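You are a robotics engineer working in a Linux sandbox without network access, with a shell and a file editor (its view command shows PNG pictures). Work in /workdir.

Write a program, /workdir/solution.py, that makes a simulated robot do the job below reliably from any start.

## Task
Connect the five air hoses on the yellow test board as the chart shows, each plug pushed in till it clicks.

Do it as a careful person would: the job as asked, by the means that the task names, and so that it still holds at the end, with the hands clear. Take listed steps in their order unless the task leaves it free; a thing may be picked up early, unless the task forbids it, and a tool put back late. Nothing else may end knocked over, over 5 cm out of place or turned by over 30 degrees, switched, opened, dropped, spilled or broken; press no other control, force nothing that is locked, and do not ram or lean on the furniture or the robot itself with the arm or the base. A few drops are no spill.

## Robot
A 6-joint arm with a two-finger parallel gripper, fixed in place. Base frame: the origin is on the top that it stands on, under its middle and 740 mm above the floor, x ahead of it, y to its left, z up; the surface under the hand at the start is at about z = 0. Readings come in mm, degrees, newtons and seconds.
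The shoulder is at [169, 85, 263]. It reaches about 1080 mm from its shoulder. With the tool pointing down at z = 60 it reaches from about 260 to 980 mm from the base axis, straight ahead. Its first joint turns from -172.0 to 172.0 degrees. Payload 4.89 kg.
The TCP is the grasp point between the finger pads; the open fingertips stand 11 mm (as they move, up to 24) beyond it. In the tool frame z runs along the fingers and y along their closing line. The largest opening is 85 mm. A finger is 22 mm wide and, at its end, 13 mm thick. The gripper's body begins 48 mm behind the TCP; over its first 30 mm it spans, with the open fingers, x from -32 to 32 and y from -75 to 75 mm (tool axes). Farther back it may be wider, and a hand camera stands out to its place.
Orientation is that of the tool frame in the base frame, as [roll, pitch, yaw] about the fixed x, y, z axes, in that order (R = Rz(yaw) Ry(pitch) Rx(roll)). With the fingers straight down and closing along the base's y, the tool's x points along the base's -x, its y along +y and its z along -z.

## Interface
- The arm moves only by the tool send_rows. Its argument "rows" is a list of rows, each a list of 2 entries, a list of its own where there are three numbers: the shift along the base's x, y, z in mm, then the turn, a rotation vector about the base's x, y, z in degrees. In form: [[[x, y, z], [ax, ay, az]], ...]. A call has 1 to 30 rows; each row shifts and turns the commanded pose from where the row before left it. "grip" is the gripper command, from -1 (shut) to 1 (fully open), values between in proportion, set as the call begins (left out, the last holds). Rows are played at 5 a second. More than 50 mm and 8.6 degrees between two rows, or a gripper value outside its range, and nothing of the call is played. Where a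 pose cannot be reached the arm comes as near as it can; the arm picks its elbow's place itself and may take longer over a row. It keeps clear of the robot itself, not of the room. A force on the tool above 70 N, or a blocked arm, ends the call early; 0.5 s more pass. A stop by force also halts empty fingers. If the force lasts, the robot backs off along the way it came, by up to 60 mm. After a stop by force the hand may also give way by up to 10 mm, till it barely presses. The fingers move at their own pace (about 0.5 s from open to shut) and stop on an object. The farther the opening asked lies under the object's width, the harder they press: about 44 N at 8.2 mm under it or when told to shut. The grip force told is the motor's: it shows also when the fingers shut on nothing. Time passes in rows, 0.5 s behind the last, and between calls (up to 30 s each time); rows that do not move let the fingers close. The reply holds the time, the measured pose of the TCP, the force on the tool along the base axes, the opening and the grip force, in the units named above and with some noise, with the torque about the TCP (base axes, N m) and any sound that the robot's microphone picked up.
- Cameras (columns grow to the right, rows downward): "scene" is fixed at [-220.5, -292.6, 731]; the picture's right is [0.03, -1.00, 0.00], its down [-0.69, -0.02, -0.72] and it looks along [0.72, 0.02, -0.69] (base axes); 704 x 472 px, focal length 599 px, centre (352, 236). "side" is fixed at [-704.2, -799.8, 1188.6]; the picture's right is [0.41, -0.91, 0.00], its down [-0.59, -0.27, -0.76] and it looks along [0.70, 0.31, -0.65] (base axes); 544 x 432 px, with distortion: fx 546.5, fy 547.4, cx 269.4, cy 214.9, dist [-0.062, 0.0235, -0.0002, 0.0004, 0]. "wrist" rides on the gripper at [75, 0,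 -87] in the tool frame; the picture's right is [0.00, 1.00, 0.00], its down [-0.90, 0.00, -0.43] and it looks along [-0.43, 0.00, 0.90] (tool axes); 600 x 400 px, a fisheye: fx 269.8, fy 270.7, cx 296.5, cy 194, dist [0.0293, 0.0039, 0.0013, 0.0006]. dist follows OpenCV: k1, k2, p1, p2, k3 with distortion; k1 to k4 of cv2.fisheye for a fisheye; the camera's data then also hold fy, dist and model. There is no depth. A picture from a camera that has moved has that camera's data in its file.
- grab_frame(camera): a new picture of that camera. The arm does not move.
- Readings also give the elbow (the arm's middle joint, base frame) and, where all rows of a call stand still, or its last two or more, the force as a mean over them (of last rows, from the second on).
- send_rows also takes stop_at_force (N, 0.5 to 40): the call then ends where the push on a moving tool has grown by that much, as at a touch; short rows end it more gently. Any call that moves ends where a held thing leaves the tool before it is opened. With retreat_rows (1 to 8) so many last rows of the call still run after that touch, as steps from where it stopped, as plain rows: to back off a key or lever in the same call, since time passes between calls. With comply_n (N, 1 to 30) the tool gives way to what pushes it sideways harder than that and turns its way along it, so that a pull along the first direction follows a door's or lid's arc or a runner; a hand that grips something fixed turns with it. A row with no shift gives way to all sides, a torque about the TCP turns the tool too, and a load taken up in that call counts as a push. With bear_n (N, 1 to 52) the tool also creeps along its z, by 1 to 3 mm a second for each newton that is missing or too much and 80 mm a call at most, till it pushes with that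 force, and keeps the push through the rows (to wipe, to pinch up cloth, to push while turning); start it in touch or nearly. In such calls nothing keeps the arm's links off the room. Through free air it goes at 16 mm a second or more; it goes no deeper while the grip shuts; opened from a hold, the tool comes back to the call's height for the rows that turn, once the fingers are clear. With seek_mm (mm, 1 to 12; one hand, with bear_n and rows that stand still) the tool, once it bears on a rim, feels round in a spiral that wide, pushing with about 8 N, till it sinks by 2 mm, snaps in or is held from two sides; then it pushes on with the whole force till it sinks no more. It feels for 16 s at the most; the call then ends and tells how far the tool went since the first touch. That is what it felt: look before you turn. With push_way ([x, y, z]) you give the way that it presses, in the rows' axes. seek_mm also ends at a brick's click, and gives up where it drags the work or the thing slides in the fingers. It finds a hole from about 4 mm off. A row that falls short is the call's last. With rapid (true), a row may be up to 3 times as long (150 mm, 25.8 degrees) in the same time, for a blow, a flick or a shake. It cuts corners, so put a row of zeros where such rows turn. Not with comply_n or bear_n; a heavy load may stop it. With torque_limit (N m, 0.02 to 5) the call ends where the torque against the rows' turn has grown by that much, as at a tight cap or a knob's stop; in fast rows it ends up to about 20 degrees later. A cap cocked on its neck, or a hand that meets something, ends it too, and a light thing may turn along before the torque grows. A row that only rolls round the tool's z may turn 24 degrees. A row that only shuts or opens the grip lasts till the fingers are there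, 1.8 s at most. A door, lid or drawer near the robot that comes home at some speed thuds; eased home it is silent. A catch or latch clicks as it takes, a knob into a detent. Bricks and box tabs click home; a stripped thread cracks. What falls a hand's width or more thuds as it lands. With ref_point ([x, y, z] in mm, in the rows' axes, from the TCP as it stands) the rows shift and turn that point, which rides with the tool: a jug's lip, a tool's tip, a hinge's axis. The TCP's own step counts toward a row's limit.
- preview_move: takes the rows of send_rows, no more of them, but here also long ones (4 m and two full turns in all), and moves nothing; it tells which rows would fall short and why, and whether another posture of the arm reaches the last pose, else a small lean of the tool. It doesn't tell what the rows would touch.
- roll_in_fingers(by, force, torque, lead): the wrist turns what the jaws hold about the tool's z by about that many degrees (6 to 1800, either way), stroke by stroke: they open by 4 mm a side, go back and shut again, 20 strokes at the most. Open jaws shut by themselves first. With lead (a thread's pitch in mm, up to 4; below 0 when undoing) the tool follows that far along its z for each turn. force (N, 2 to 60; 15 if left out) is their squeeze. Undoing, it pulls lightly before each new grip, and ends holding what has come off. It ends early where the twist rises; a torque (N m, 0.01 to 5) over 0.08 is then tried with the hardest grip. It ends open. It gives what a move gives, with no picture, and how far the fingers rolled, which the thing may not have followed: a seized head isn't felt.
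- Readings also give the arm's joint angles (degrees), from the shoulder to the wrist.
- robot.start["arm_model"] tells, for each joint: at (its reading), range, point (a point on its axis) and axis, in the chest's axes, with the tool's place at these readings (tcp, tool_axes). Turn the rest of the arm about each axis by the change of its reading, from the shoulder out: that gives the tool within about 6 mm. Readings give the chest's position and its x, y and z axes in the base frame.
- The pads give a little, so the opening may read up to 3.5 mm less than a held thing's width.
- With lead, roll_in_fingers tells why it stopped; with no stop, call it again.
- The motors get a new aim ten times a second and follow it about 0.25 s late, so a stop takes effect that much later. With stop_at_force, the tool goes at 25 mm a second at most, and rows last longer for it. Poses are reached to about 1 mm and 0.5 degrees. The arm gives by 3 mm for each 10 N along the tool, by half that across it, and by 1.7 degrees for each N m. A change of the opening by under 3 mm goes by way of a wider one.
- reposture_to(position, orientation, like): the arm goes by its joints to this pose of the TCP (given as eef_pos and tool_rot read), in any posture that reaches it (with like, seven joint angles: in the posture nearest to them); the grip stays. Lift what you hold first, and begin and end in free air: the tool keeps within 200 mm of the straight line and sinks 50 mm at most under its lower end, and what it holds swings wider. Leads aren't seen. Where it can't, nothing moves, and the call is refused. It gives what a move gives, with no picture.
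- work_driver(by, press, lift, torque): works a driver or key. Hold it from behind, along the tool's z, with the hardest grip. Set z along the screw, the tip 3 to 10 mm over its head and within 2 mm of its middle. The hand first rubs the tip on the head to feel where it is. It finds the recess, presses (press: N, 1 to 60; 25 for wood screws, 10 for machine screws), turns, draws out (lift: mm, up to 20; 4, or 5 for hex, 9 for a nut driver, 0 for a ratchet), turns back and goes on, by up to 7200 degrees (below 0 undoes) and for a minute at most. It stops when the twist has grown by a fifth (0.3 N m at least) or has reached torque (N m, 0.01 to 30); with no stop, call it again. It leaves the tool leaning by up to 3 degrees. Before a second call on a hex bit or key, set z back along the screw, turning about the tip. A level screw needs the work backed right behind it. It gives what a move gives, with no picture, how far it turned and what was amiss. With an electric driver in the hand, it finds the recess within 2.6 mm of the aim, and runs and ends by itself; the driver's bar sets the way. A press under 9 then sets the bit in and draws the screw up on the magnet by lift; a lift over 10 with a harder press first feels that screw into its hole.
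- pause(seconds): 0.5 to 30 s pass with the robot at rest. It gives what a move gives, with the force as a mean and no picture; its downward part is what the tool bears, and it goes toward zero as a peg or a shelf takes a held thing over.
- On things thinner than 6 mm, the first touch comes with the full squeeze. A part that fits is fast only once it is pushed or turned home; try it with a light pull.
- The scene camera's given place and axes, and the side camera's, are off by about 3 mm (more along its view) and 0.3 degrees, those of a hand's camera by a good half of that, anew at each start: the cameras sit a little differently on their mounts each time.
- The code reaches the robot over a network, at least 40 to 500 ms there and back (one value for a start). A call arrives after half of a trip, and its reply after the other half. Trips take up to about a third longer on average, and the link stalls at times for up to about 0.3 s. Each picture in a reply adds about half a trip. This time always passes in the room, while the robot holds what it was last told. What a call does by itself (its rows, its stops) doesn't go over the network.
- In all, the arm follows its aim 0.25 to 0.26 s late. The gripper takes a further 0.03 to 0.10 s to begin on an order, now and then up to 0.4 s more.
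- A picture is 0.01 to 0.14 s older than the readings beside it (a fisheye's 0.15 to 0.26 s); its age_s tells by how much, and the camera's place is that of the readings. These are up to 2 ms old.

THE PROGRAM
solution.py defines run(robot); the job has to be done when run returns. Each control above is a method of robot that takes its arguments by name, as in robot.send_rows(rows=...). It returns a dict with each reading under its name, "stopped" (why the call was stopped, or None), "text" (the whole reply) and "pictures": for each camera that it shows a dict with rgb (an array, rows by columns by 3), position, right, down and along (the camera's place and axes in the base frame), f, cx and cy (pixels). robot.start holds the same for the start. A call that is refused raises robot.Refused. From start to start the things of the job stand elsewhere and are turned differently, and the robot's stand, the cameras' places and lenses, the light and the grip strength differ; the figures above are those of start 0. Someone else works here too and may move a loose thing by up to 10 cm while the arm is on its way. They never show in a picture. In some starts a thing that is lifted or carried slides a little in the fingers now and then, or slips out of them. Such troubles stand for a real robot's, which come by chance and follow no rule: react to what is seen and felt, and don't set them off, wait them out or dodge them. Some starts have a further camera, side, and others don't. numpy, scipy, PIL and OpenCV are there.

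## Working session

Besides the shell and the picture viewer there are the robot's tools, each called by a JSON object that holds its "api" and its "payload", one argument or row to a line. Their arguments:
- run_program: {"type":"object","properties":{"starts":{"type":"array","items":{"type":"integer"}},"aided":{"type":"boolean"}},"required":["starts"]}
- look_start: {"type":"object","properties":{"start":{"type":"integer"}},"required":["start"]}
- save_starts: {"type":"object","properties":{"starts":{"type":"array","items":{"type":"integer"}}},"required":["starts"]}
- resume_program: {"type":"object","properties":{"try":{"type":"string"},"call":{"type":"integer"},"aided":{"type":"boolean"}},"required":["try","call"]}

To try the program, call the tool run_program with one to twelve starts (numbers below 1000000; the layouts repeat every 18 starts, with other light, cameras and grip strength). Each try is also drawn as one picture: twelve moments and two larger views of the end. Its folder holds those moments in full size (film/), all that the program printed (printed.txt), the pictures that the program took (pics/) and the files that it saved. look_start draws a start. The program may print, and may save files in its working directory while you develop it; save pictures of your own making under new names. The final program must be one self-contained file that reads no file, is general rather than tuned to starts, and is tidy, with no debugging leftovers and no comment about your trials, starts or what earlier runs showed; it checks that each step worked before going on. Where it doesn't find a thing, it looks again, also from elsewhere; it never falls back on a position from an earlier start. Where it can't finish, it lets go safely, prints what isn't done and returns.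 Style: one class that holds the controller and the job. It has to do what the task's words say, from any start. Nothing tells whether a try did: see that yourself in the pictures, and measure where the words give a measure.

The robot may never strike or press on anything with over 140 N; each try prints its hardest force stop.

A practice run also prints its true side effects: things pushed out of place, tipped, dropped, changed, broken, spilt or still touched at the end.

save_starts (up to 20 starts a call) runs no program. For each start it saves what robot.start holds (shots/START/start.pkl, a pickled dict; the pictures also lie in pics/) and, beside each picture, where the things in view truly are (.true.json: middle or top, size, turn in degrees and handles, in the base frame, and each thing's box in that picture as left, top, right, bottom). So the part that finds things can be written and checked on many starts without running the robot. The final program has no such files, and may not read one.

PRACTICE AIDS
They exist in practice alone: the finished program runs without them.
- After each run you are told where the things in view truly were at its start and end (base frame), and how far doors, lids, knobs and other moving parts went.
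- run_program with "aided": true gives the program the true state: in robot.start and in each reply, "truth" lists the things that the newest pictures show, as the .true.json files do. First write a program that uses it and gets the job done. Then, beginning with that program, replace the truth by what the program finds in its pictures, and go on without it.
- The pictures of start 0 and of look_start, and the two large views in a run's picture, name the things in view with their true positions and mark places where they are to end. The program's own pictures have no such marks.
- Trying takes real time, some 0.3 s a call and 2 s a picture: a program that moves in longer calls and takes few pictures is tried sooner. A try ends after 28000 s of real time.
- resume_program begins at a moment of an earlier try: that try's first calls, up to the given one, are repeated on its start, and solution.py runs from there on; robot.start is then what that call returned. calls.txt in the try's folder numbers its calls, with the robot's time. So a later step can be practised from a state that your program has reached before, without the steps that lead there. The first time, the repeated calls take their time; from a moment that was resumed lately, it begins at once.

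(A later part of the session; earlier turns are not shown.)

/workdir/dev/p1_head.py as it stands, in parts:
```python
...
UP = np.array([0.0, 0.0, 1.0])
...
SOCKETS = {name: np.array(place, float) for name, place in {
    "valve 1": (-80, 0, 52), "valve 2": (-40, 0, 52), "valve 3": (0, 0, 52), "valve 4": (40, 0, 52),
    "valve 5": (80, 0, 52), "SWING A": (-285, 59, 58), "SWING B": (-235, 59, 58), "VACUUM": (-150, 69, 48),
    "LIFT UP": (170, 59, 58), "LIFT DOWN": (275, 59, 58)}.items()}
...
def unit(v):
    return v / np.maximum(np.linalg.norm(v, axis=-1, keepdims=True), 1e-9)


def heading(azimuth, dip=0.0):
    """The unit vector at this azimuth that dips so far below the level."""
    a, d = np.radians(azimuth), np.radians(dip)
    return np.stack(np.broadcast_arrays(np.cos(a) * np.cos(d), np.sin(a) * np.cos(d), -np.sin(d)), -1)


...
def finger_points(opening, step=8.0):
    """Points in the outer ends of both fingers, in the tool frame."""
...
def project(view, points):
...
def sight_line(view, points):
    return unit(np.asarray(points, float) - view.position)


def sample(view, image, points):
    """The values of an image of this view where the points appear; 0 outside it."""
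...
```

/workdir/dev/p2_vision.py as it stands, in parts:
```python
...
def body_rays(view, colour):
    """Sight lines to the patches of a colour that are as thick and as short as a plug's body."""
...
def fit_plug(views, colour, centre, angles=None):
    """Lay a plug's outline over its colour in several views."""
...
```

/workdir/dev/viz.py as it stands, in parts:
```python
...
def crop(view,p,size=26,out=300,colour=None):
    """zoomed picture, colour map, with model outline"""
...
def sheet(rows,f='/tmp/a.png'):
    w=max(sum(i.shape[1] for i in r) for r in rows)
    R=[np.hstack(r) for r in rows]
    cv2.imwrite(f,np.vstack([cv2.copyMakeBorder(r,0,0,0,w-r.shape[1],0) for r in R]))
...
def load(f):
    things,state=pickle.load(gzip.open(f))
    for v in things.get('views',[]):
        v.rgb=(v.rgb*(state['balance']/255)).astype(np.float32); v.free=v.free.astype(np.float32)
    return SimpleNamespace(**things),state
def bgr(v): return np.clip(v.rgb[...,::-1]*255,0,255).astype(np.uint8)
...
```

```bash
cd /workdir/dev; sed -n 331,640p p4_job.py; cat t_main.py; cat build.sh; cat ev.sh; cat sub.py
```

```text
                stances = self.stances(self.hold, first, bearing)
                swings = np.arange(-60.0, 61.0, 15.0)
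                facings = bearing + 180 + swings
                hanging = held_pose(self.hold, hanging_place(spot, facings, 280.0), facings, HANG_DIP)
                hangs, joints = self.pose_costs(*hanging)
                turns = wrap(stances.azimuths - bearing - 180) - swings[:, None]
                costs = (hangs + (swings / 20) ** 2)[:, None] + stances.costs + turning_cost(turns)
                costs += np.maximum(np.abs(stances.rolls - joints[:, 5:]) - stances.free_roll, 0)
                costs += np.interp(bearing + DRIFT * turns, BEARINGS, waiting)
                best = np.unravel_index(costs.argmin(), costs.shape)
                rest = bearing + DRIFT * turns[best]
                place = landing_spot(first, rest)
                around = level_grid((-36, 37), (-36, 37), 4, 3) + place
                cost = costs[best] + 20 * sum(presence(views, other, around).mean() for other in PLAN if other != colour)
                cost += self.edge_risk(spot) + self.edge_risk(place) + max(place[1] + 130, 0) / 10
                plans.append(SimpleNamespace(cost=cost, socket=first, bearing=bearing, facing=facings[best[0]], rest=rest))
        return sorted(plans, key=lambda plan: plan.cost)

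    def depth_in(self, socket):
        return SOCKETS[socket][2] + TIP - self.held_plug()[0][2]

    def feel_tip(self, socket, azimuth):
        """Touch the socket's outside with the plug's tip: how much farther toward the hand it is than thought."""
        position, rotation = socket_pose(self.hold, socket, azimuth, 4.0)
        for side in (1, -1):
            out = side * heading(azimuth)
            start = position + 20 * out
            if self.pose_costs([start], [rotation], tips=1.0, body=4.0, opening=self.opening)[0][0] < np.inf:
                self.move([(start + 14 * UP, rotation), (start, rotation)], 5.0, settle=3)
                touched = self.follow([(position - 3 * out, rotation)], 0.6, stop_at_force=2.0)
                gap = (self.pose[0] - position) @ out
                self.move([(self.pose[0] + 2 * out + rise * UP, rotation) for rise in (0, 14)], 5.0, settle=0)
                self.note("feel", side, bool(touched), side * (TOUCH_GAP - gap))
                if touched and gap < 18:
                    return side * (TOUCH_GAP - gap)
        return 0.0

    def aim_tip(self, socket, azimuth, extra_lean):
        """Correct the hold by touch; most of the tip's offset comes from the plug's turning in the fingers."""
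        offset = self.feel_tip(socket, azimuth)
        lean = 0.6 * np.degrees(offset / TIP_LEVER) + extra_lean
        for part in (1.0, 0.6, 0.3, 0.0):
            hold = corrected_hold(self.hold, offset, part * lean)
            position, rotation = socket_pose(hold, socket, azimuth, TIP - SEATED)
            if self.pose_costs([position], [rotation], tips=-6.0, body=3.0, opening=self.opening)[0][0] < np.inf:
                break
        self.note("lean", lean, part, hold.slant)
        self.hold = hold

    def press_home(self, socket):
        """Push the held plug on down till the force rises."""
        position, rotation = self.pose
        stopped = self.follow([(position - (21 - self.depth_in(socket)) * UP, rotation)], 1.0, stop_at_force=15.0)
        self.note("press", bool(stopped), self.depth_in(socket), self.reading["force"], self.heard.split())

    def push_in(self, socket):
        """Push the held plug into the socket under it till it clicks, and let go of it."""
        azimuth = azimuth_of(self.pose[1][:, 0])
        for extra_lean in (0, -5, 10, -5):
            self.check_hold()
            self.aim_tip(socket, azimuth, extra_lean)
            self.move([socket_pose(self.hold, socket, azimuth, depth) for depth in (-10.0, -5.0)], 5.0, 3.0, settle=2)
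            self.listen()
            stopped = self.follow([socket_pose(self.hold, socket, azimuth, 7.0)], 1.5, stop_at_force=4.0)
            self.note("push", bool(stopped), self.depth_in(socket), (self.held_plug()[0] - SOCKETS[socket])[:2], self.reading["force"], self.heard.split())
            if stopped and self.depth_in(socket) < 6.5:
                self.rest(5, bear_n=16, seek_mm=3, push_way=[0, 0, -1])
                self.note("seek", self.reading["stopped"][17:50], self.depth_in(socket), (self.held_plug()[0] - SOCKETS[socket])[:2], self.heard.split())
            if self.depth_in(socket) > 3:
                self.press_home(socket)
            if "snap" in self.heard:
                self.seated[socket] = self.hold.colour
                return self.release()
            self.note("MISHAP0", "no click", socket)
            self.move([(self.pose[0] + 22 * UP, self.pose[1])], 5.0)
            self.move([socket_pose(self.hold, socket, azimuth, -18.0)], 5.0, settle=2)
        raise RuntimeError(f"the plug did not click into {socket}")

    def listen(self):
        """Begin to listen afresh; a plug that was heard to pop out calls for a check of all."""
        self.doubt |= "pop" in self.heard
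        if set(self.heard.split()) - {"snap"}: self.note("MISHAP0", "heard", self.heard.split())
        self.heard = ""

    # The job

    def seated_ends(self, colour):
        return [socket for socket in PLAN[colour] if socket in self.seated]

    def plug_first(self, views):
        """Carry the held hose to one of its sockets, set the free end down in front, and push the held plug in."""
        colour = self.hold.colour
        worst = 150 if self.shifted.count(colour) else 60 + 40 * (colour in ("green", "orange"))
        for plan in [plan for plan in self.plan_landings(views) if plan.cost < worst][:6]:
            spot = landing_spot(plan.socket, plan.bearing)
            self.note("landing", plan.cost, plan.socket, plan.bearing, plan.rest - plan.bearing)
            way = self.steer(self.hanging_stages(spot, plan.facing, (300.0, 245.0)) + self.landing_stages(plan))
            if way:
                self.hold.far_end = spot
                self.carry(way)
                self.film()
                self.expect_free_end(colour, plan.socket, plan.rest)
                return self.push_in(plan.socket)
        self.note("MISHAP0", "regrasp", [round(p.cost) for p in self.plan_landings(views)[:3]])
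        self.shifted.append(colour)
        self.lay_down(views, [])

    def expect_free_end(self, colour, socket, bearing):
        self.landings[colour] = bearing
        self.bows[colour] = hose_bow(socket, landing_spot(socket, bearing) + 18 * UP, heading(bearing, 42))[:-3]

    def begin_hose(self):
        """Connect one end of the next hose, or first move a hose that is in the way of that."""
        views = self.survey()
        loose = [colour for colour in PLAN if not self.seated_ends(colour)]
        ready = [colour for colour in loose if not set(COMES_AFTER[colour]) & set(loose)]
        sequels = {colour: self.first_sequel(colour) if colour in ready else {} for colour in loose}
        plugs = [plug for colour in loose for plug in find_plugs(views, colour)]
        grasps = sorted((self.plan_grasp(plug, views, sequels[plug.colour]) for plug in plugs), key=lambda grasp: grasp.cost)
        self.note("grasps", *[f"{g.plug.colour}{g.centre.round().astype(int).tolist()}={g.cost:.0f}{''.join(c[0] for c in g.touches)}" for g in grasps])
        grasps = [grasp for grasp in grasps if grasp.cost < np.inf]
        across = [colour for colour in loose if colour != "yellow" and length_on_board(views, colour) > 55]
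        movable = [grasp for grasp in grasps if self.shifted.count(grasp.plug.colour) < 2]
        wanted = [grasp for grasp in grasps if grasp.plug.colour in ready and set(across) <= {grasp.plug.colour}]
        if not wanted:
            aside = [grasp for grasp in movable if grasp.plug.colour in across] or movable
        else:
            aside = [grasp for grasp in movable if grasp.cost < wanted[0].cost - 12 and any(
                other.without.get(grasp.plug.colour, np.inf) < wanted[0].cost - 18 for other in wanted)]
        choices = aside or wanted or [grasp for grasp in grasps if grasp.plug.colour in ready]
        if not choices:
            raise RuntimeError("no plug can be taken")
        plug = choices[0].plug
        self.note("CHOSE", plug.colour, "aside" if aside else "", across)
        self.take(plug.colour, plug.centre, plug.angles[0], {} if aside else sequels[plug.colour])
        twins = [other.centre for other in plugs if other.colour == plug.colour and other is not plug]
        self.hold.far_end = twins[0] if len(twins) == 1 else plug.centre - 360 * heading(plug.angles[0])
        if aside:
            self.shifted.append(plug.colour)
            self.lay_down(views, [other.centre for other in plugs if other.colour != plug.colour])
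        else:
            self.plug_first(views)

    def find_free_end(self, colour, socket):
        """Where the free plug of a hose with one end in this socket rests, and its azimuth; or None."""
        mouth = SOCKETS[socket]
        if colour in self.landings:
            bearing = self.landings[colour]
            spot = landing_spot(socket, bearing)
            self.look_at(spot, [back * heading(bearing) + height * UP for height in (320, 370) for back in (0, -60, -120)],
                         bearing + np.array([0, 20, -20, 45, -45, 90, -90]))
            view = self.look()
            places = [view.position + ray * (view.position[2] - 18) / -ray[2] for ray in body_rays(view, colour)]
            places = [place for place in places if np.linalg.norm(place - spot) < 130 and place[1] < -50]
            if len(places) == 1:
                self.note("landed", places[0] - spot, azimuth_of(places[0] - mouth) % 360, np.linalg.norm((places[0] - mouth)[:2]))
                return places[0], azimuth_of(places[0] - mouth)
        views = self.survey()
        for plug in find_plugs(views, colour):
            if self.plan_grasp(plug, views, {}).cost < 45:
                return plug.centre, plug.angles[0]
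        return None

    def finish_hose(self, colour):
        """Connect the free end of a hose; if it can't be had where it lies, unplug the hose and begin anew."""
        first, second = sorted(PLAN[colour], key=lambda socket: socket not in self.seated)
        self.expect_free_end(colour, first, self.landings[colour])
        self.tries[colour] += 1
        found = self.find_free_end(colour, first) if self.tries[colour] % 4 else None
        if not found:
            self.grip_seated(first)
            self.hold.far_end = landing_spot(first, self.landings[colour])
            self.move([(self.pose[0] + 25 * UP, self.pose[1])], 3.0)
            del self.seated[first], self.bows[colour]
            self.heard = ""
            self.tries[colour] = 0
            return self.plug_first([])
        place, azimuth = found
        self.bows.pop(colour, None)
        sequel = self.second_sequel(first, second)
        self.expect_free_end(colour, first, azimuth_of(place - SOCKETS[first]))
        self.take(colour, place, azimuth, sequel)
        stances = self.stances(self.hold, second, azimuth_of(SOCKETS[first] - SOCKETS[second]))
        way = self.steer(self.round_stages(SOCKETS[first], SOCKETS[second], 90.0) + [self.socket_stage(second, stances)])
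        if not way:
            raise RuntimeError(f"no clear way to {second}")
        self.carry(way)
        self.push_in(second)
        self.bows[colour] = hose_bow(first, SOCKETS[second] + SEATED * UP, -UP)
        self.film()

    def inspect(self):
        """Look at all plugs that should be seated; press down those that stand high and note those that are out."""
        self.listen()
        self.doubt = False
        views = []
        for x in (-215, -110, 20, 200):
            self.look_at((x, 30, 60), [(side, back, height) for height, back in ((140, -230), (190, -230), (260, -180))
                                       for side in (0, 50, -50, -110)], (270, 290, 250, 230))
            views.append(self.look())
        self.keep("inspect", views=views)
        for socket, colour in list(self.seated.items()):
            centre = SOCKETS[socket] + SEATED * UP
            sights = np.array([body_shift(view, colour, centre, -UP) for view in views
                               if sample(view, view.free, centre) > 0.9 and np.linalg.norm(view.position - centre) < 400])
            self.note("inspect", socket, sights.round(1))
            if len(sights) and sights[:, 1].max() < 0.25:
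                self.note("MISHAP0", "missing", socket)
                del self.seated[socket]
                self.bows.pop(colour, None)
                self.landings[colour] = 270.0

    def put_down(self):
        """Put the held plug back on the table."""
        colour = self.hold.colour
        if not self.seated_ends(colour):
            self.bows.pop(colour, None)
            return self.lay_down([], [])
        first, second = sorted(PLAN[colour], key=lambda socket: socket not in self.seated)
        spots = landing_spot(first, BEARINGS)
        costs = self.waiting_costs(first, second) + 3 * self.edge_risk(spots) + np.maximum(spots[:, 1] + 150, 0) / 2
        costs += np.abs(wrap(BEARINGS - self.landings[colour])) / 10
        swings = np.arange(-60.0, 61.0, 10.0)
        for index in np.argsort(costs)[:12:2]:
            spot, bearing = spots[index], BEARINGS[index]
            way = self.steer(self.round_stages(SOCKETS[first], spot, 42.0) + [
                (spot + height * UP, bearing + swings, 42.0, np.abs(swings) / 10) for height in (90, 55, 24)])
            if way:
                self.note("put down", bearing)
                self.carry(way)
                return self.expect_free_end(colour, first, bearing)
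        raise RuntimeError("no clear way back to the table")

    def recover(self):
        """After a mishap: put down what is still held, open the fingers and draw back."""
        try:
            if self.hold and self.reading["opening"] > 9 and self.held_plug()[0][2] > 30:
                self.put_down()
        except RuntimeError as trouble:
            print(f"A hose could not be put down as planned: {trouble}")
        self.hold = None
        self.set_opening(PICK_OPENING)
        position, rotation = self.pose
        self.follow([(position - BACK_OFF * rotation[:, 2], rotation)], 12.0)

    def work(self):
        self.locate_board()
        mishaps = 0
        while mishaps < 5:
            ends = {colour: len(self.seated_ends(colour)) for colour in PLAN}
            try:
                self.listen()
                if self.doubt:
                    self.inspect()
                elif 1 in ends.values():
                    self.finish_hose(min(ends, key=lambda colour: ends[colour] != 1))
                elif 0 in ends.values():
                    self.begin_hose()
                else:
                    self.inspect()
                    if len(self.seated) == len(SOCKETS):
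                        break
            except RuntimeError as trouble:
                mishaps += 1
                self.note("MISHAP", str(trouble)[:120])
                self.film()
                self.recover()
        self.note("SEATED", len(self.seated), "mishaps", mishaps)

    # DEV
    def film(self):
        self.robot.grab_frame(camera="scene")

    def keep(self, tag, **things):
        import pickle, gzip
        if "views" in things:
            things["views"] = [SimpleNamespace(**{**vars(v), "colours": {}, "rgb": np.round(v.rgb / self.balance * 255).astype(np.uint8), "free": v.free > 0.5}) for v in things["views"]]
        state = {k: v for k, v in vars(self).items() if k not in ("robot", "log")}
        state["reading"] = {k: v for k, v in self.reading.items() if k != "pictures"}
        pickle.dump((things, state), gzip.open(f"k{self.reading['time_s']:04.0f}_{tag}.pkl", "wb", 1))

    def tell(self, plug):
        if plug is None:
            return self.note("plug None")
        off = None
        if self.truth:
            T = [(np.array(t["centre"]) - self.origin) @ self.axes for t in self.truth if t["name"] == plug.colour + " hose plug"]
            H = [(np.array(c) - self.origin) @ self.axes for t in self.truth if t["name"] == plug.colour + " air hose" for c in t["corners"]]
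            if T:
                q = min(T, key=lambda q: np.linalg.norm(q - plug.centre))
                A = plug_axes(*plug.angles[:2], 0)
                off = (q - plug.centre) @ A - (2.5, 0, 0)
                if H:
                    d = unit(q - min(H, key=lambda h: np.linalg.norm(h - q))) @ A
                    off = np.r_[off, np.degrees(d[1:])]
        self.note(" plug", plug.centre.round(1), plug.angles.round(), np.array(plug.errors), plug.grow, plug.stub, "true off", None if off is None else off.round(1))

    def note(self, *things):
        line = f"[{self.reading['time_s']:.0f}] " + " ".join(str(np.round(np.asarray(t, float), 2).tolist() if isinstance(t, (np.ndarray, float, np.floating)) else t) for t in things)
        open("log.txt", "a").write(line + "\n")
        if things[0] in ("MISHAP", "MISHAP0", "SEATED"):
            print(line)


def run(robot):
    HoseJob(robot).work()
cd /workdir/dev; cat p1_head.py p2_vision.py p3_ctrl.py p4_job.py ${1:-t_main.py} > ../solution.py; python3 -m pyflakes ../solution.py 2>/dev/null; python3 -c "import ast;ast.parse(open('../solution.py').read())"
# ev.sh RUN FROM TO
awk -v a=$2 -v b=$3 '{t=substr($1,2,length($1)-2)+0} t>=a && t<=b' /workdir/runs/$1/log.txt | cut -c1-${4:-200}
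def sub(f,*pairs):
    s=open(f).read()
    for a,b in pairs:
        assert s.count(a)==1,(f,a,s.count(a))
        s=s.replace(a,b)
    open(f,'w').write(s)
def between(f,a,b,new):
    s=open(f).read(); i=s.index(a); j=s.index(b,i+1); open(f,'w').write(s[:i]+new+s[j:])
```

```bash
cd /workdir; ls runs | tail -8; ls runs/017_start4 | head -80; cat dev/o15.py; cat dev/drift.py; cat dev/viz.py | head -60
```

```text
014_start1
014_start10
014_start3
015_start1
016_start3
017_start0
017_start2
017_start4
calls.txt
film
film.png
k0035_survey.pkl
k0050_take.pkl
k0088_survey.pkl
k0100_take.pkl
k0130_hold.pkl
k0164_lost.pkl
k0176_lost.pkl
k0188_lost.pkl
k0225_hold.pkl
k0275_take.pkl
k0295_take.pkl
k0311_hold.pkl
k0345_survey.pkl
k0361_take.pkl
k0390_hold.pkl
k0434_take.pkl
k0453_hold.pkl
k0486_survey.pkl
k0504_take.pkl
k0536_hold.pkl
k0570_lost.pkl
log.txt
pics
printed.txt
solution.py
from viz import *
run,tag=sys.argv[1:3]
t,s=load(glob.glob(f'../runs/{run}/k{tag}*')[0]); c=getattr(t,'colour',None) or t.plug.colour
print([((np.array(x['centre'])-s['origin'])@s['axes']).round(1) for x in s['truth'] if x['name']==c+' hose plug'],[v.position.round() for v in t.views])
import solution as S
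old=S.fit_plug; seen=[]
def fp(*a):
    p=old(*a); seen.append(p); print(p and (p.centre,p.angles,p.sound,np.array(p.errors),p.grow,p.stub)); return p
S.fit_plug=fp
print([len(body_rays(v,c)) for v in t.views]); find_plugs(t.views,c)
rows=[[bgr(v) for v in t.views[:2]]]
if seen and seen[0]: rows.append([i for v in t.views[:2] for i in crop(v,seen[0])])
sheet(rows)
import glob,re,sys
for f in sorted(sum([glob.glob(f'/workdir/runs/{a}/log.txt') for a in sys.argv[1:]],[])):
    L=open(f).read().split('\n'); last=None; st=None
    for i,l in enumerate(L):
        m=re.match(r'\[\d+\] landing (\S+) (.*?) (\d+)\.0( (\S+))?$',l)
        if m: last=m; st=None
        if last and ' steer ' in l and st is None and '[' in l[6:]: st=eval(l[l.index('[',3):l.rindex(']')+1])
        if 'MISHAP ' in l: last=None
        if ' landed ' in l and last and st:
            b=float(last[3]); got=float(l.split()[-2]); w=lambda a:(a+180)%360-180
            p=next((x for x in L[i+1:i+3] if ' plug ' in x),'')
            ang=re.findall(r'\[(.*?)\]',p)[2] if p and 'true off' in p else ''
            print(f[14:25],last[2],'bearing',b,'turn',w(st[-1]-b-180),'hang swing',w(st[13]-b-180) if len(st)>13 else None,'drift %.0f'%w(got-b),'r',l.split()[-1],'plug',ang); last=None
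import sys; sys.path.insert(0,'/workdir')
from solution import *
def crop(view,p,size=26,out=300,colour=None):
    """zoomed picture, colour map, with model outline"""
    scale=np.linalg.norm(p.centre-view.position)/view.focal[0]
    c=project(view,p.centre); r=size/scale
    g=np.stack(np.meshgrid(np.linspace(-r,r,out),np.linspace(-r,r,out)),-1)+c
    gf=g.astype(np.float32)
    im=np.clip(cv2.remap(view.rgb,gf,None,cv2.INTER_CUBIC)[...,::-1]*255,0,255).astype(np.uint8)
    m=cv2.remap(colour_map(view,p.colour),gf,None,cv2.INTER_NEAREST)
    mm=cv2.cvtColor((m*200).astype(np.uint8),cv2.COLOR_GRAY2BGR)
    b,s,me=plug_gaps(view,pixel_rays(view,g.reshape(-1,2)),np.r_[p.centre,p.angles])
    for a,col in ((b,(255,0,255)),(s,(255,255,0))):
        cs=cv2.findContours((a.reshape(out,out)<0).astype(np.uint8),cv2.RETR_LIST,cv2.CHAIN_APPROX_NONE)[0]
        cv2.drawContours(im,cs,-1,col,1); cv2.drawContours(mm,cs,-1,col,1)
    return im,mm
def sheet(rows,f='/tmp/a.png'):
    w=max(sum(i.shape[1] for i in r) for r in rows)
    R=[np.hstack(r) for r in rows]
    cv2.imwrite(f,np.vstack([cv2.copyMakeBorder(r,0,0,0,w-r.shape[1],0) for r in R]))
import pickle,gzip,glob
def load(f):
    things,state=pickle.load(gzip.open(f))
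    for v in things.get('views',[]):
        v.rgb=(v.rgb*(state['balance']/255)).astype(np.float32); v.free=v.free.astype(np.float32)
    return SimpleNamespace(**things),state
def bgr(v): return np.clip(v.rgb[...,::-1]*255,0,255).astype(np.uint8)
def job(state,n):
    st=pickle.load(open(f'/workdir/shots/{n%18}/start.pkl','rb'))
    j=HoseJob(SimpleNamespace(start=st)); vars(j).update(state); return j
np.set_printoptions(precision=2,suppress=True,linewidth=200)
```

View /workdir/runs/017_start2/film.png

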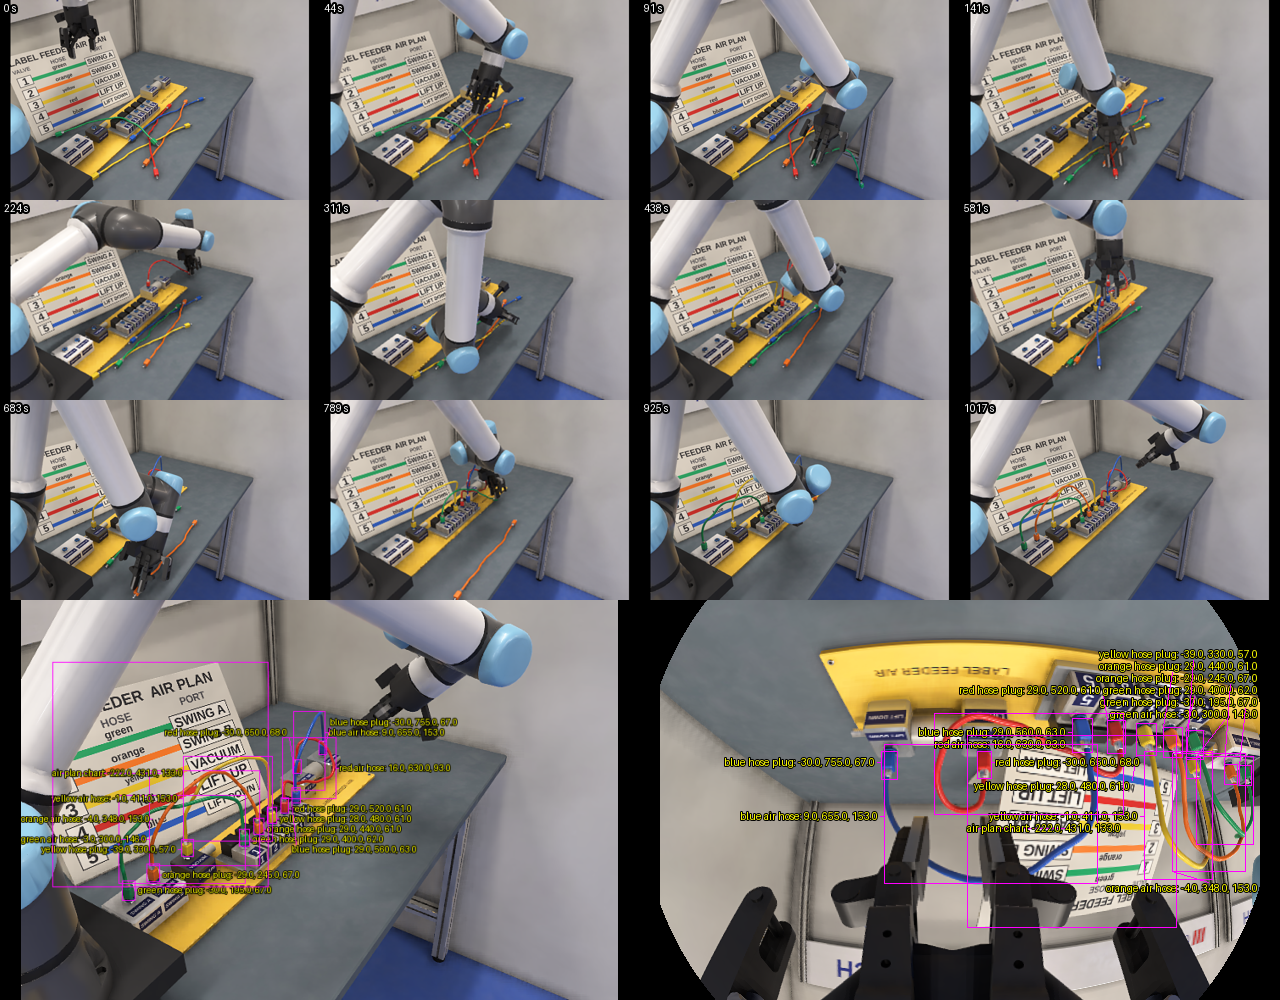

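```bash
cd /workdir/dev; cat > /tmp/d1.py <<'E'
import sys; sys.path.insert(0,'/workdir/dev')
from viz import *
t,s=load(glob.glob('/workdir/runs/017_start4/k0570*')[0]); c=t.colour
print([((np.array(x['centre'])-s['origin'])@s['axes']).round(1) for x in s['truth'] if x['name']==c+' hose plug'])
R=[(v,r) for v in t.views for r in body_rays(v,c)]
(f,a),(g,b)=R
ss,tt=np.linalg.lstsq(np.stack([a,-b],1),g.position-f.position,rcond=None)[0]
print(f.position,g.position,f.position+ss*a,g.position+tt*b,a@b)
p=fit_plug(t.views,c,(f.position+ss*a+g.position+tt*b)/2); print(p)
sheet([[bgr(v) for v in t.views],[i for v in t.views for i in crop(v,p)]])
E
python3 /tmp/d1.py; python3 drift.py '0*'; sh ev.sh 017_start4 480 700
```

```text
[array([ 176.1, -104.6,   13.7]), array([-79.9,   0.3,  60.7])]
[242.88 -79.78 190.57] [  92.65 -163.17  191.41] [ 178.23 -101.5    10.16] [ 180.18 -105.23    9.91] 0.6386753690173405
namespace(colour='green', centre=array([ 176.67, -101.7 ,    7.76]), angles=array([343.9 ,  30.44,   6.67]), axis=array([ 0.83, -0.24, -0.51]), sound=np.True_, errors=[np.float64(0.1737752687955013), np.float64(0.23866230959456639)], grow=np.float64(0.615228567045995), stub=np.float32(1.0))
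014_start1/ valve 3 bearing 225.0 turn -45.0 hang swing -15.0 drift -22 r 286.34 plug 205.0, 40.0, -12.0
014_start1/ valve 1 bearing 325.0 turn 75.0 hang swing 15.0 drift 11 r 262.16 plug 318.0, 49.0, 29.0
014_start1/ valve 2 bearing 305.0 turn 135.0 hang swing 15.0 drift 43 r 265.15 plug 339.0, 48.0, -14.0
014_start1/ valve 4 bearing 225.0 turn -35.0 hang swing -15.0 drift -18 r 284.19 plug 213.0, 39.0, -5.0
014_start10 valve 4 bearing 225.0 turn 105.0 hang swing 0.0 drift 18 r 235.82 plug 206.0, 48.0, 12.0
014_start10 valve 5 bearing 205.0 turn -95.0 hang swing -60.0 drift -6 r 259.15 plug 225.0, 45.0, -14.0
014_start10 valve 3 bearing 305.0 turn 55.0 hang swing 15.0 drift 14 r 275.26 plug 307.0, 41.0, 16.0
014_start10 valve 1 bearing 325.0 turn 65.0 hang swing 15.0 drift 23 r 282.36 plug 337.0, 37.0, 11.0
014_start10 valve 2 bearing 315.0 turn 115.0 hang swing 15.0 drift 33 r 274.33 plug 338.0, 43.0, -34.0
014_start3/ valve 3 bearing 305.0 turn 35.0 hang swing 0.0 drift 5 r 281.67 plug 306.0, 38.0, 16.0
014_start3/ valve 1 bearing 315.0 turn 105.0 hang swing 15.0 drift 11 r 263.76 plug 291.0, 38.0, 18.0
014_start3/ valve 2 bearing 315.0 turn 125.0 hang swing 0.0 drift 21 r 262.01 plug 319.0, 47.0, -30.0
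014_start3/ valve 4 bearing 225.0 turn -25.0 hang swing 0.0 drift -2 r 290.39 plug 231.0, 36.0, -6.0
017_start0/ valve 3 bearing 225.0 turn -45.0 hang swing -15.0 drift -24 r 286.62 plug 205.0, 38.0, -8.0
017_start0/ SWING A bearing 275.0 turn -115.0 hang swing -60.0 drift -41 r 275.56 plug 
017_start2/ valve 3 bearing 305.0 turn 35.0 hang swing 0.0 drift 11 r 285.1 plug 309.0, 37.0, 8.0
017_start2/ valve 5 bearing 225.0 turn -40.0 hang swing 0.0 drift -17 r 297.76 plug 215.0, 33.0, -6.0
017_start2/ valve 1 bearing 315.0 turn 105.0 hang swing 45.0 drift 33 r 289.95 plug 349.0, 31.0, -21.0
017_start2/ valve 2 bearing 315.0 turn 120.0 hang swing 45.0 drift 33 r 269.47 plug 357.0, 48.0, -3.0
017_start4/ valve 4 bearing 315.0 turn 75.0 hang swing 15.0 drift 33 r 283.32 plug 
017_start4/ valve 4 bearing 315.0 turn 15.0 hang swing 0.0 drift -18 r 297.84 plug 306.0, 33.0, -27.0
017_start4/ valve 3 bearing 315.0 turn 15.0 hang swing 0.0 drift 2 r 265.87 plug 311.0, 41.0, -8.0
017_start4/ valve 1 bearing 315.0 turn 85.0 hang swing 15.0 drift 24 r 281.32 plug 
[486] grasps green[92, -126, 7]=2 green[-272, -234, 7]=2 orange[295, -165, 7]=2 blue[-223, -178, 7]=3 orange[-74, -254, 7]=54b
[486] CHOSE green  []
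[504]  plug [91.2, -126.3, 7.6] [19.0, 0.0, -4.0] [0.11, 0.09, 0.08] 0.14 1.0 true off [0.5, -0.3, -0.8, -0.6, 0.2]
[504] grasp 2.04 {}
[511] hold 14.1 21.0 [-3.89, -0.0, 21.96] 42.2
[511] landing 3.75 valve 1 315.0 17.5
[511] steer 40.35 [15, 15, 15, 30, 45, 60, 75, 90, 105, 120, 135, 150, 150, 150, 150, 165, 180, 195, 210, 220] 17.1
[536]  plug [-80.9, 0.5, 93.2] [-140.0, 90.0, 0.0] [14.5] -0.69 0.61 true off [-0.1, 0.1, 0.1, 2.3, 1.9]
[545] feel 1 True 1.29
[545] lean 2.11 1.0 44.31
[550] push True 3.97 [-0.63, -0.18] [-0.5, 1.1, -2.7] []
[554] seek  it sank and bears again, or is h 11.05 [-1.08, -0.6] ['snap']
[556] press True 10.99 [-0.1, 0.2, 1.2] ['snap']
[564] landed [27.13, 20.38, 18.0] 338.75 281.32
[570] MISHAP the green plug could not be made out or reached
[574] SEATED 5 mishaps 5
```

View /tmp/a.png

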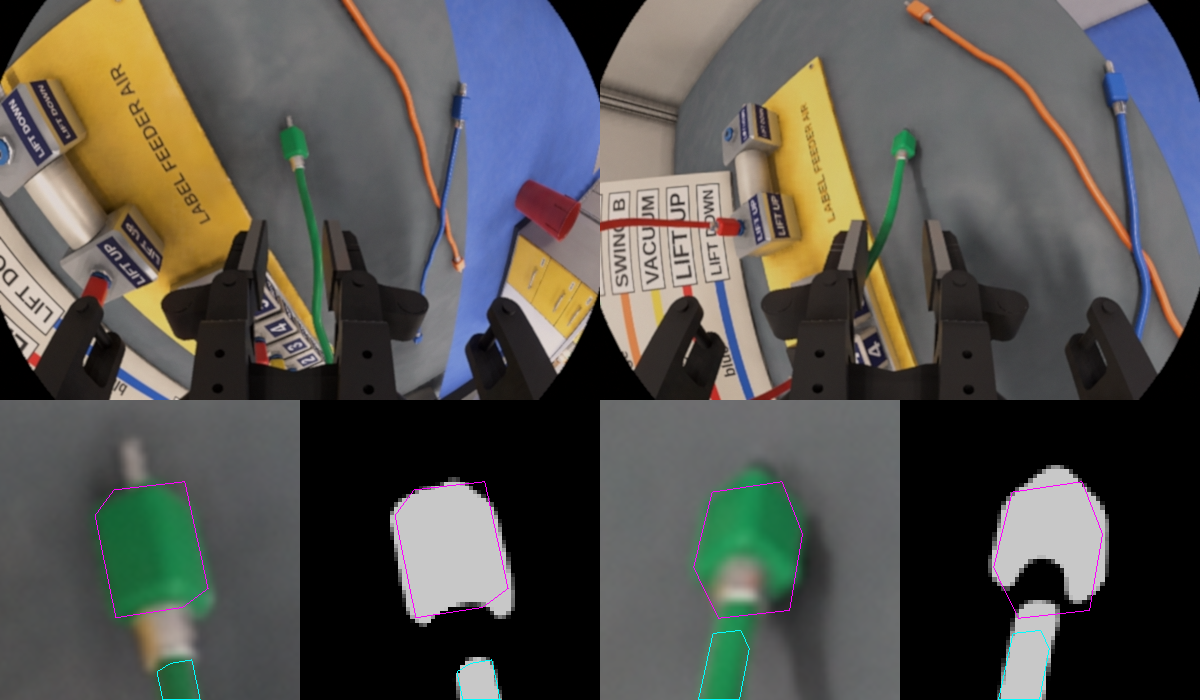

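```bash
cd /workdir/dev; cat >> /tmp/d1.py <<'E'
T=np.array([176.1,-104.6,13.7])-2.5*heading(340,35)
for v,r in R: print(np.cross(r,T-v.position), project(v,T))
j=job(s,4)
for v in t.views:
    y=v.axes[0]; z=0.9*v.axes[2]-0.43*v.axes[1]; x=np.cross(y,z); Rr=np.stack([x,y,z],1); p=v.position-Rr@(75,0,-87)
    print(p, p+24*z, cdist(p+finger_points(26)@Rr.T,s['bows']['green']).min())
print(s['bows']['green'].round())
E
python3 /tmp/d1.py | tail -26; grep -n "" /workdir/runs/017_start4/calls.txt | tail -12 | cut -c1-200
```

```text
namespace(colour='green', centre=array([ 176.67, -101.7 ,    7.76]), angles=array([343.9 ,  30.44,   6.67]), axis=array([ 0.83, -0.24, -0.51]), sound=np.True_, errors=[np.float64(0.1737752687955013), np.float64(0.23866230959456639)], grow=np.float64(0.615228567045995), stub=np.float32(1.0))
[-2.8   5.46  0.35] [299.61 146.53]
[2.59 3.02 2.21] [302.65 146.59]
[163.54 -71.49 108.33] [160.82 -76.85  85.16] 40.29250133180424
[  93.3  -108.34   90.81] [ 108.2  -104.13   72.55] 9.571174129032984
[[-80.   0.  83.]
 [-79.  -0. 101.]
 [-77.  -1. 117.]
 [-74.  -2. 129.]
 [-69.  -4. 140.]
 [-63.  -7. 148.]
 [-56.  -9. 154.]
 [-48. -12. 157.]
 [-40. -16. 159.]
 [-30. -19. 159.]
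 [-19. -24. 157.]
 [ -8. -28. 153.]
 [  4. -33. 148.]
 [ 16. -37. 142.]
 [ 29. -42. 135.]
 [ 42. -47. 126.]
 [ 56. -53. 116.]
 [ 69. -58. 106.]
 [ 83. -64.  94.]
 [ 97. -69.  83.]
 [112. -74.  70.]]
240:240 556.1 s send_rows
241:241 557.7 s send_rows
242:242 559.6 s send_rows
243:243 564.1 s send_rows
244:244 564.4 s grab_frame
245:245 566.6 s send_rows
246:246 566.8 s grab_frame
247:247 569.6 s send_rows
248:248 569.8 s grab_frame
249:249 570.2 s grab_frame
250:250 571.6 s send_rows
251:251 573.5 s send_rows
```

```bash
cd /workdir/dev; ls ../runs/*/k*inspect*; cat > /tmp/d2.py <<'E'
import sys; sys.path.insert(0,'/workdir/dev')
from viz import *
t,s=load(glob.glob('/workdir/runs/017_start2/k*inspect*')[0])
row=[]
for n,c in s['seated'].items():
    m=SOCKETS[n]; v=min([v for v in t.views if sample(v,v.free,m)>.9],key=lambda v:np.linalg.norm(v.position-m))
    sight=sight_line(v,m); ac=unit(np.cross(sight,UP))
    g=m+np.arange(50,-12,-.15)[:,None,None]*UP+np.arange(-10,10,.15)[:,None]*ac
    im=np.clip(sample(v,v.rgb,g)[...,::-1]*255,0,255).astype(np.uint8).copy()
    for z in (0,21,31): im[int((50-z)/.15),:10]=255
    row.append(im); print(n,c,np.linalg.norm(v.position-m).round(),np.degrees(np.arcsin(-sight[2])).round())
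sheet([row])
E
python3 /tmp/d2.py
```

```text
../runs/014_start10/k0815_inspect.pkl
../runs/017_start2/k1016_inspect.pkl
LIFT UP red 300.0 29.0
valve 4 red 257.0 36.0
valve 3 yellow 257.0 36.0
VACUUM yellow 316.0 30.0
valve 5 blue 264.0 35.0
LIFT DOWN blue 308.0 28.0
valve 1 green 255.0 37.0
SWING A green 308.0 27.0
valve 2 orange 262.0 35.0
SWING B orange 301.0 28.0
```

View /tmp/a.png

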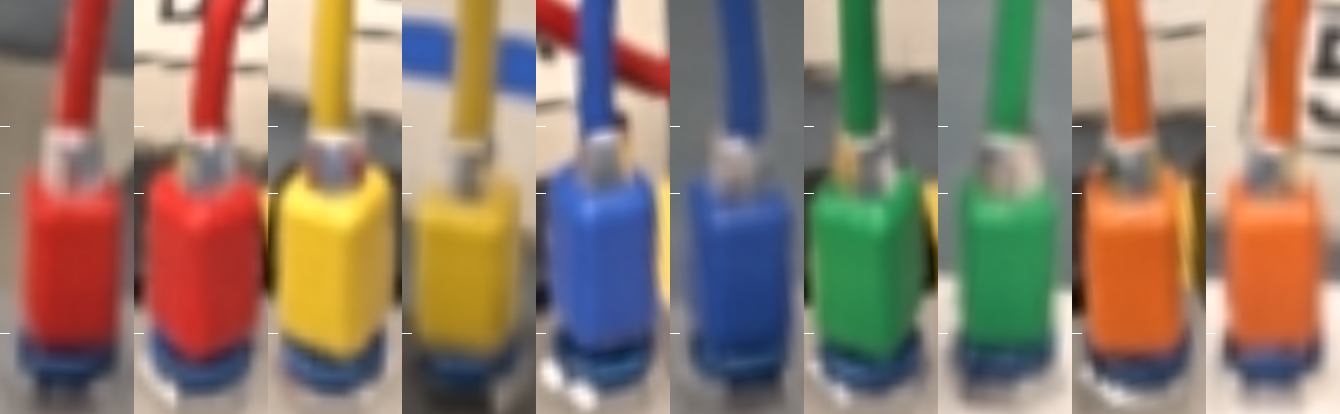

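```bash
cd /workdir/dev; sh ev.sh 017_start2 0 150 260; ls ../runs/017_start2/pics | head -30; cat mont.py
```

```text
[23] calibration 28 0.08 [29.09, 480.47, -0.33] 90.03 [1.36, 0.56, -4.16, 0.11, -0.07, 0.06]
[37] grasps red[-184, -204, 7]=2 blue[267, -144, 7]=6 yellow[70, -178, 7]=9 yellow[-288, -56, 7]=19 red[150, -56, 7]=22 orange[212, -98, 7]=34b green[-74, -127, 16]=38yor blue[-96, -55, 15]=inf
[37] CHOSE green aside ['green']
[49]  plug [-74.3, -126.6, 15.0] [259.0, 21.0, -19.0] [0.14, 0.15, 0.13] -0.05 1.0 true off [-1.9, -0.1, -0.5, 0.8, 2.1]
[49] grasp 45.71 {'yellow': 138, 'orange': 1, 'red': 54}
[56] hold 14.0 43.5 [-4.81, -0.0, 23.57] 48.87
[56] lane 0.54 [305.0, -220.0, 4.0] 180
[56] steer 14.84 [255, 270, 270, 270, 270, 255, 240, 225, 210, 195, 180, 180, 180, 180, 180, 180, 180, 180] 18.0
[75] MISHAP0 over the edge
[75] lane 2.25 [305.0, -235.0, 4.0] 180
[75] steer 9.72 [180, 180, 165, 165, 165, 165, 165, 165, 165, 165, 165, 165, 180, 180, 180, 180, 180, 180] 16.8
[91] MISHAP0 over the edge
[91] lane 3.73 [155.0, -100.0, 4.0] 180
[91] steer 14.87 [180, 180, 180, 180, 180, 180, 180, 180, 180, 180, 180, 180, 180, 180, 180, 180, 180, 180] 19.2
[123] grasps green[-273, -101, 7]=2 red[-185, -202, 7]=2 blue[267, -143, 7]=6 yellow[71, -177, 7]=9 yellow[-288, -57, 7]=19 red[151, -56, 7]=21 orange[-162, -155, 11]=23r orange[212, -98, 7]=34b green[103, -142, 7]=35o blue[-97, -55, 14]=inf
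[123] CHOSE red  []
[138]  plug [-184.5, -201.6, 8.5] [221.0, 5.0, 4.0] [0.13, 0.12, 0.12] 0.49 1.0 true off [-0.1, -0.4, 0.0, -0.2, -0.4]
[138] grasp 2.04 {}
[145] hold 13.9 44.0 [-4.88, 0.0, 21.2] 42.1
[145] landing 2.94 LIFT UP 295.0 18.75
[145] steer 27.12 [210, 210, 210, 210, 210, 210, 210, 195, 180, 165, 150, 135, 130, 130, 130, 145, 160, 175, 190, 200] 16.8
000_scene.json
000_scene.png
000_side.json
000_side.png
000_wrist.json
000_wrist.png
003_wrist.json
003_wrist.png
006_wrist.json
006_wrist.png
008_wrist.json
008_wrist.png
011_wrist.json
011_wrist.png
013_wrist.json
013_wrist.png
016_wrist.json
016_wrist.png
019_wrist.json
019_wrist.png
021_wrist.json
021_wrist.png
023_wrist.json
023_wrist.png
026_wrist.json
026_wrist.png
029_wrist.json
029_wrist.png
031_wrist.json
031_wrist.png
import sys,cv2,numpy as np
# usage: mont.py cols scale crop(x0,y0,x1,y1|-) files...
cols=int(sys.argv[1]); sc=float(sys.argv[2]); crop=sys.argv[3]; ims=[]
for f in sys.argv[4:]:
    im=cv2.imread(f)
    if crop!='-':
        x0,y0,x1,y1=map(int,crop.split(',')); im=im[y0:y1,x0:x1]
    im=cv2.resize(im,None,fx=sc,fy=sc,interpolation=cv2.INTER_CUBIC if sc>1 else cv2.INTER_AREA)
    cv2.putText(im,f.split('/')[-1][:-4],(3,14),0,0.5,(255,255,255),3); cv2.putText(im,f.split('/')[-1][:-4],(3,14),0,0.5,(0,0,0),1); ims.append(im)
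h=max(i.shape[0] for i in ims); w=max(i.shape[1] for i in ims)
ims=[cv2.copyMakeBorder(i,0,h-i.shape[0],0,w-i.shape[1],0) for i in ims]
while len(ims)%cols: ims.append(np.zeros_like(ims[0]))
cv2.imwrite('/tmp/a.png',np.vstack([np.hstack(ims[i:i+cols]) for i in range(0,len(ims),cols)]))
```

```bash
cd /workdir/runs/017_start2; ls pics/*scene.png | head -5; python3 ../../dev/mont.py 3 1.1 250,130,650,472 $(ls pics/*scene.png | sed -n 2,4p)
```

```text
pics/000_scene.png
pics/045_scene.png
pics/051_scene.png
pics/087_scene.png
pics/137_scene.png
```

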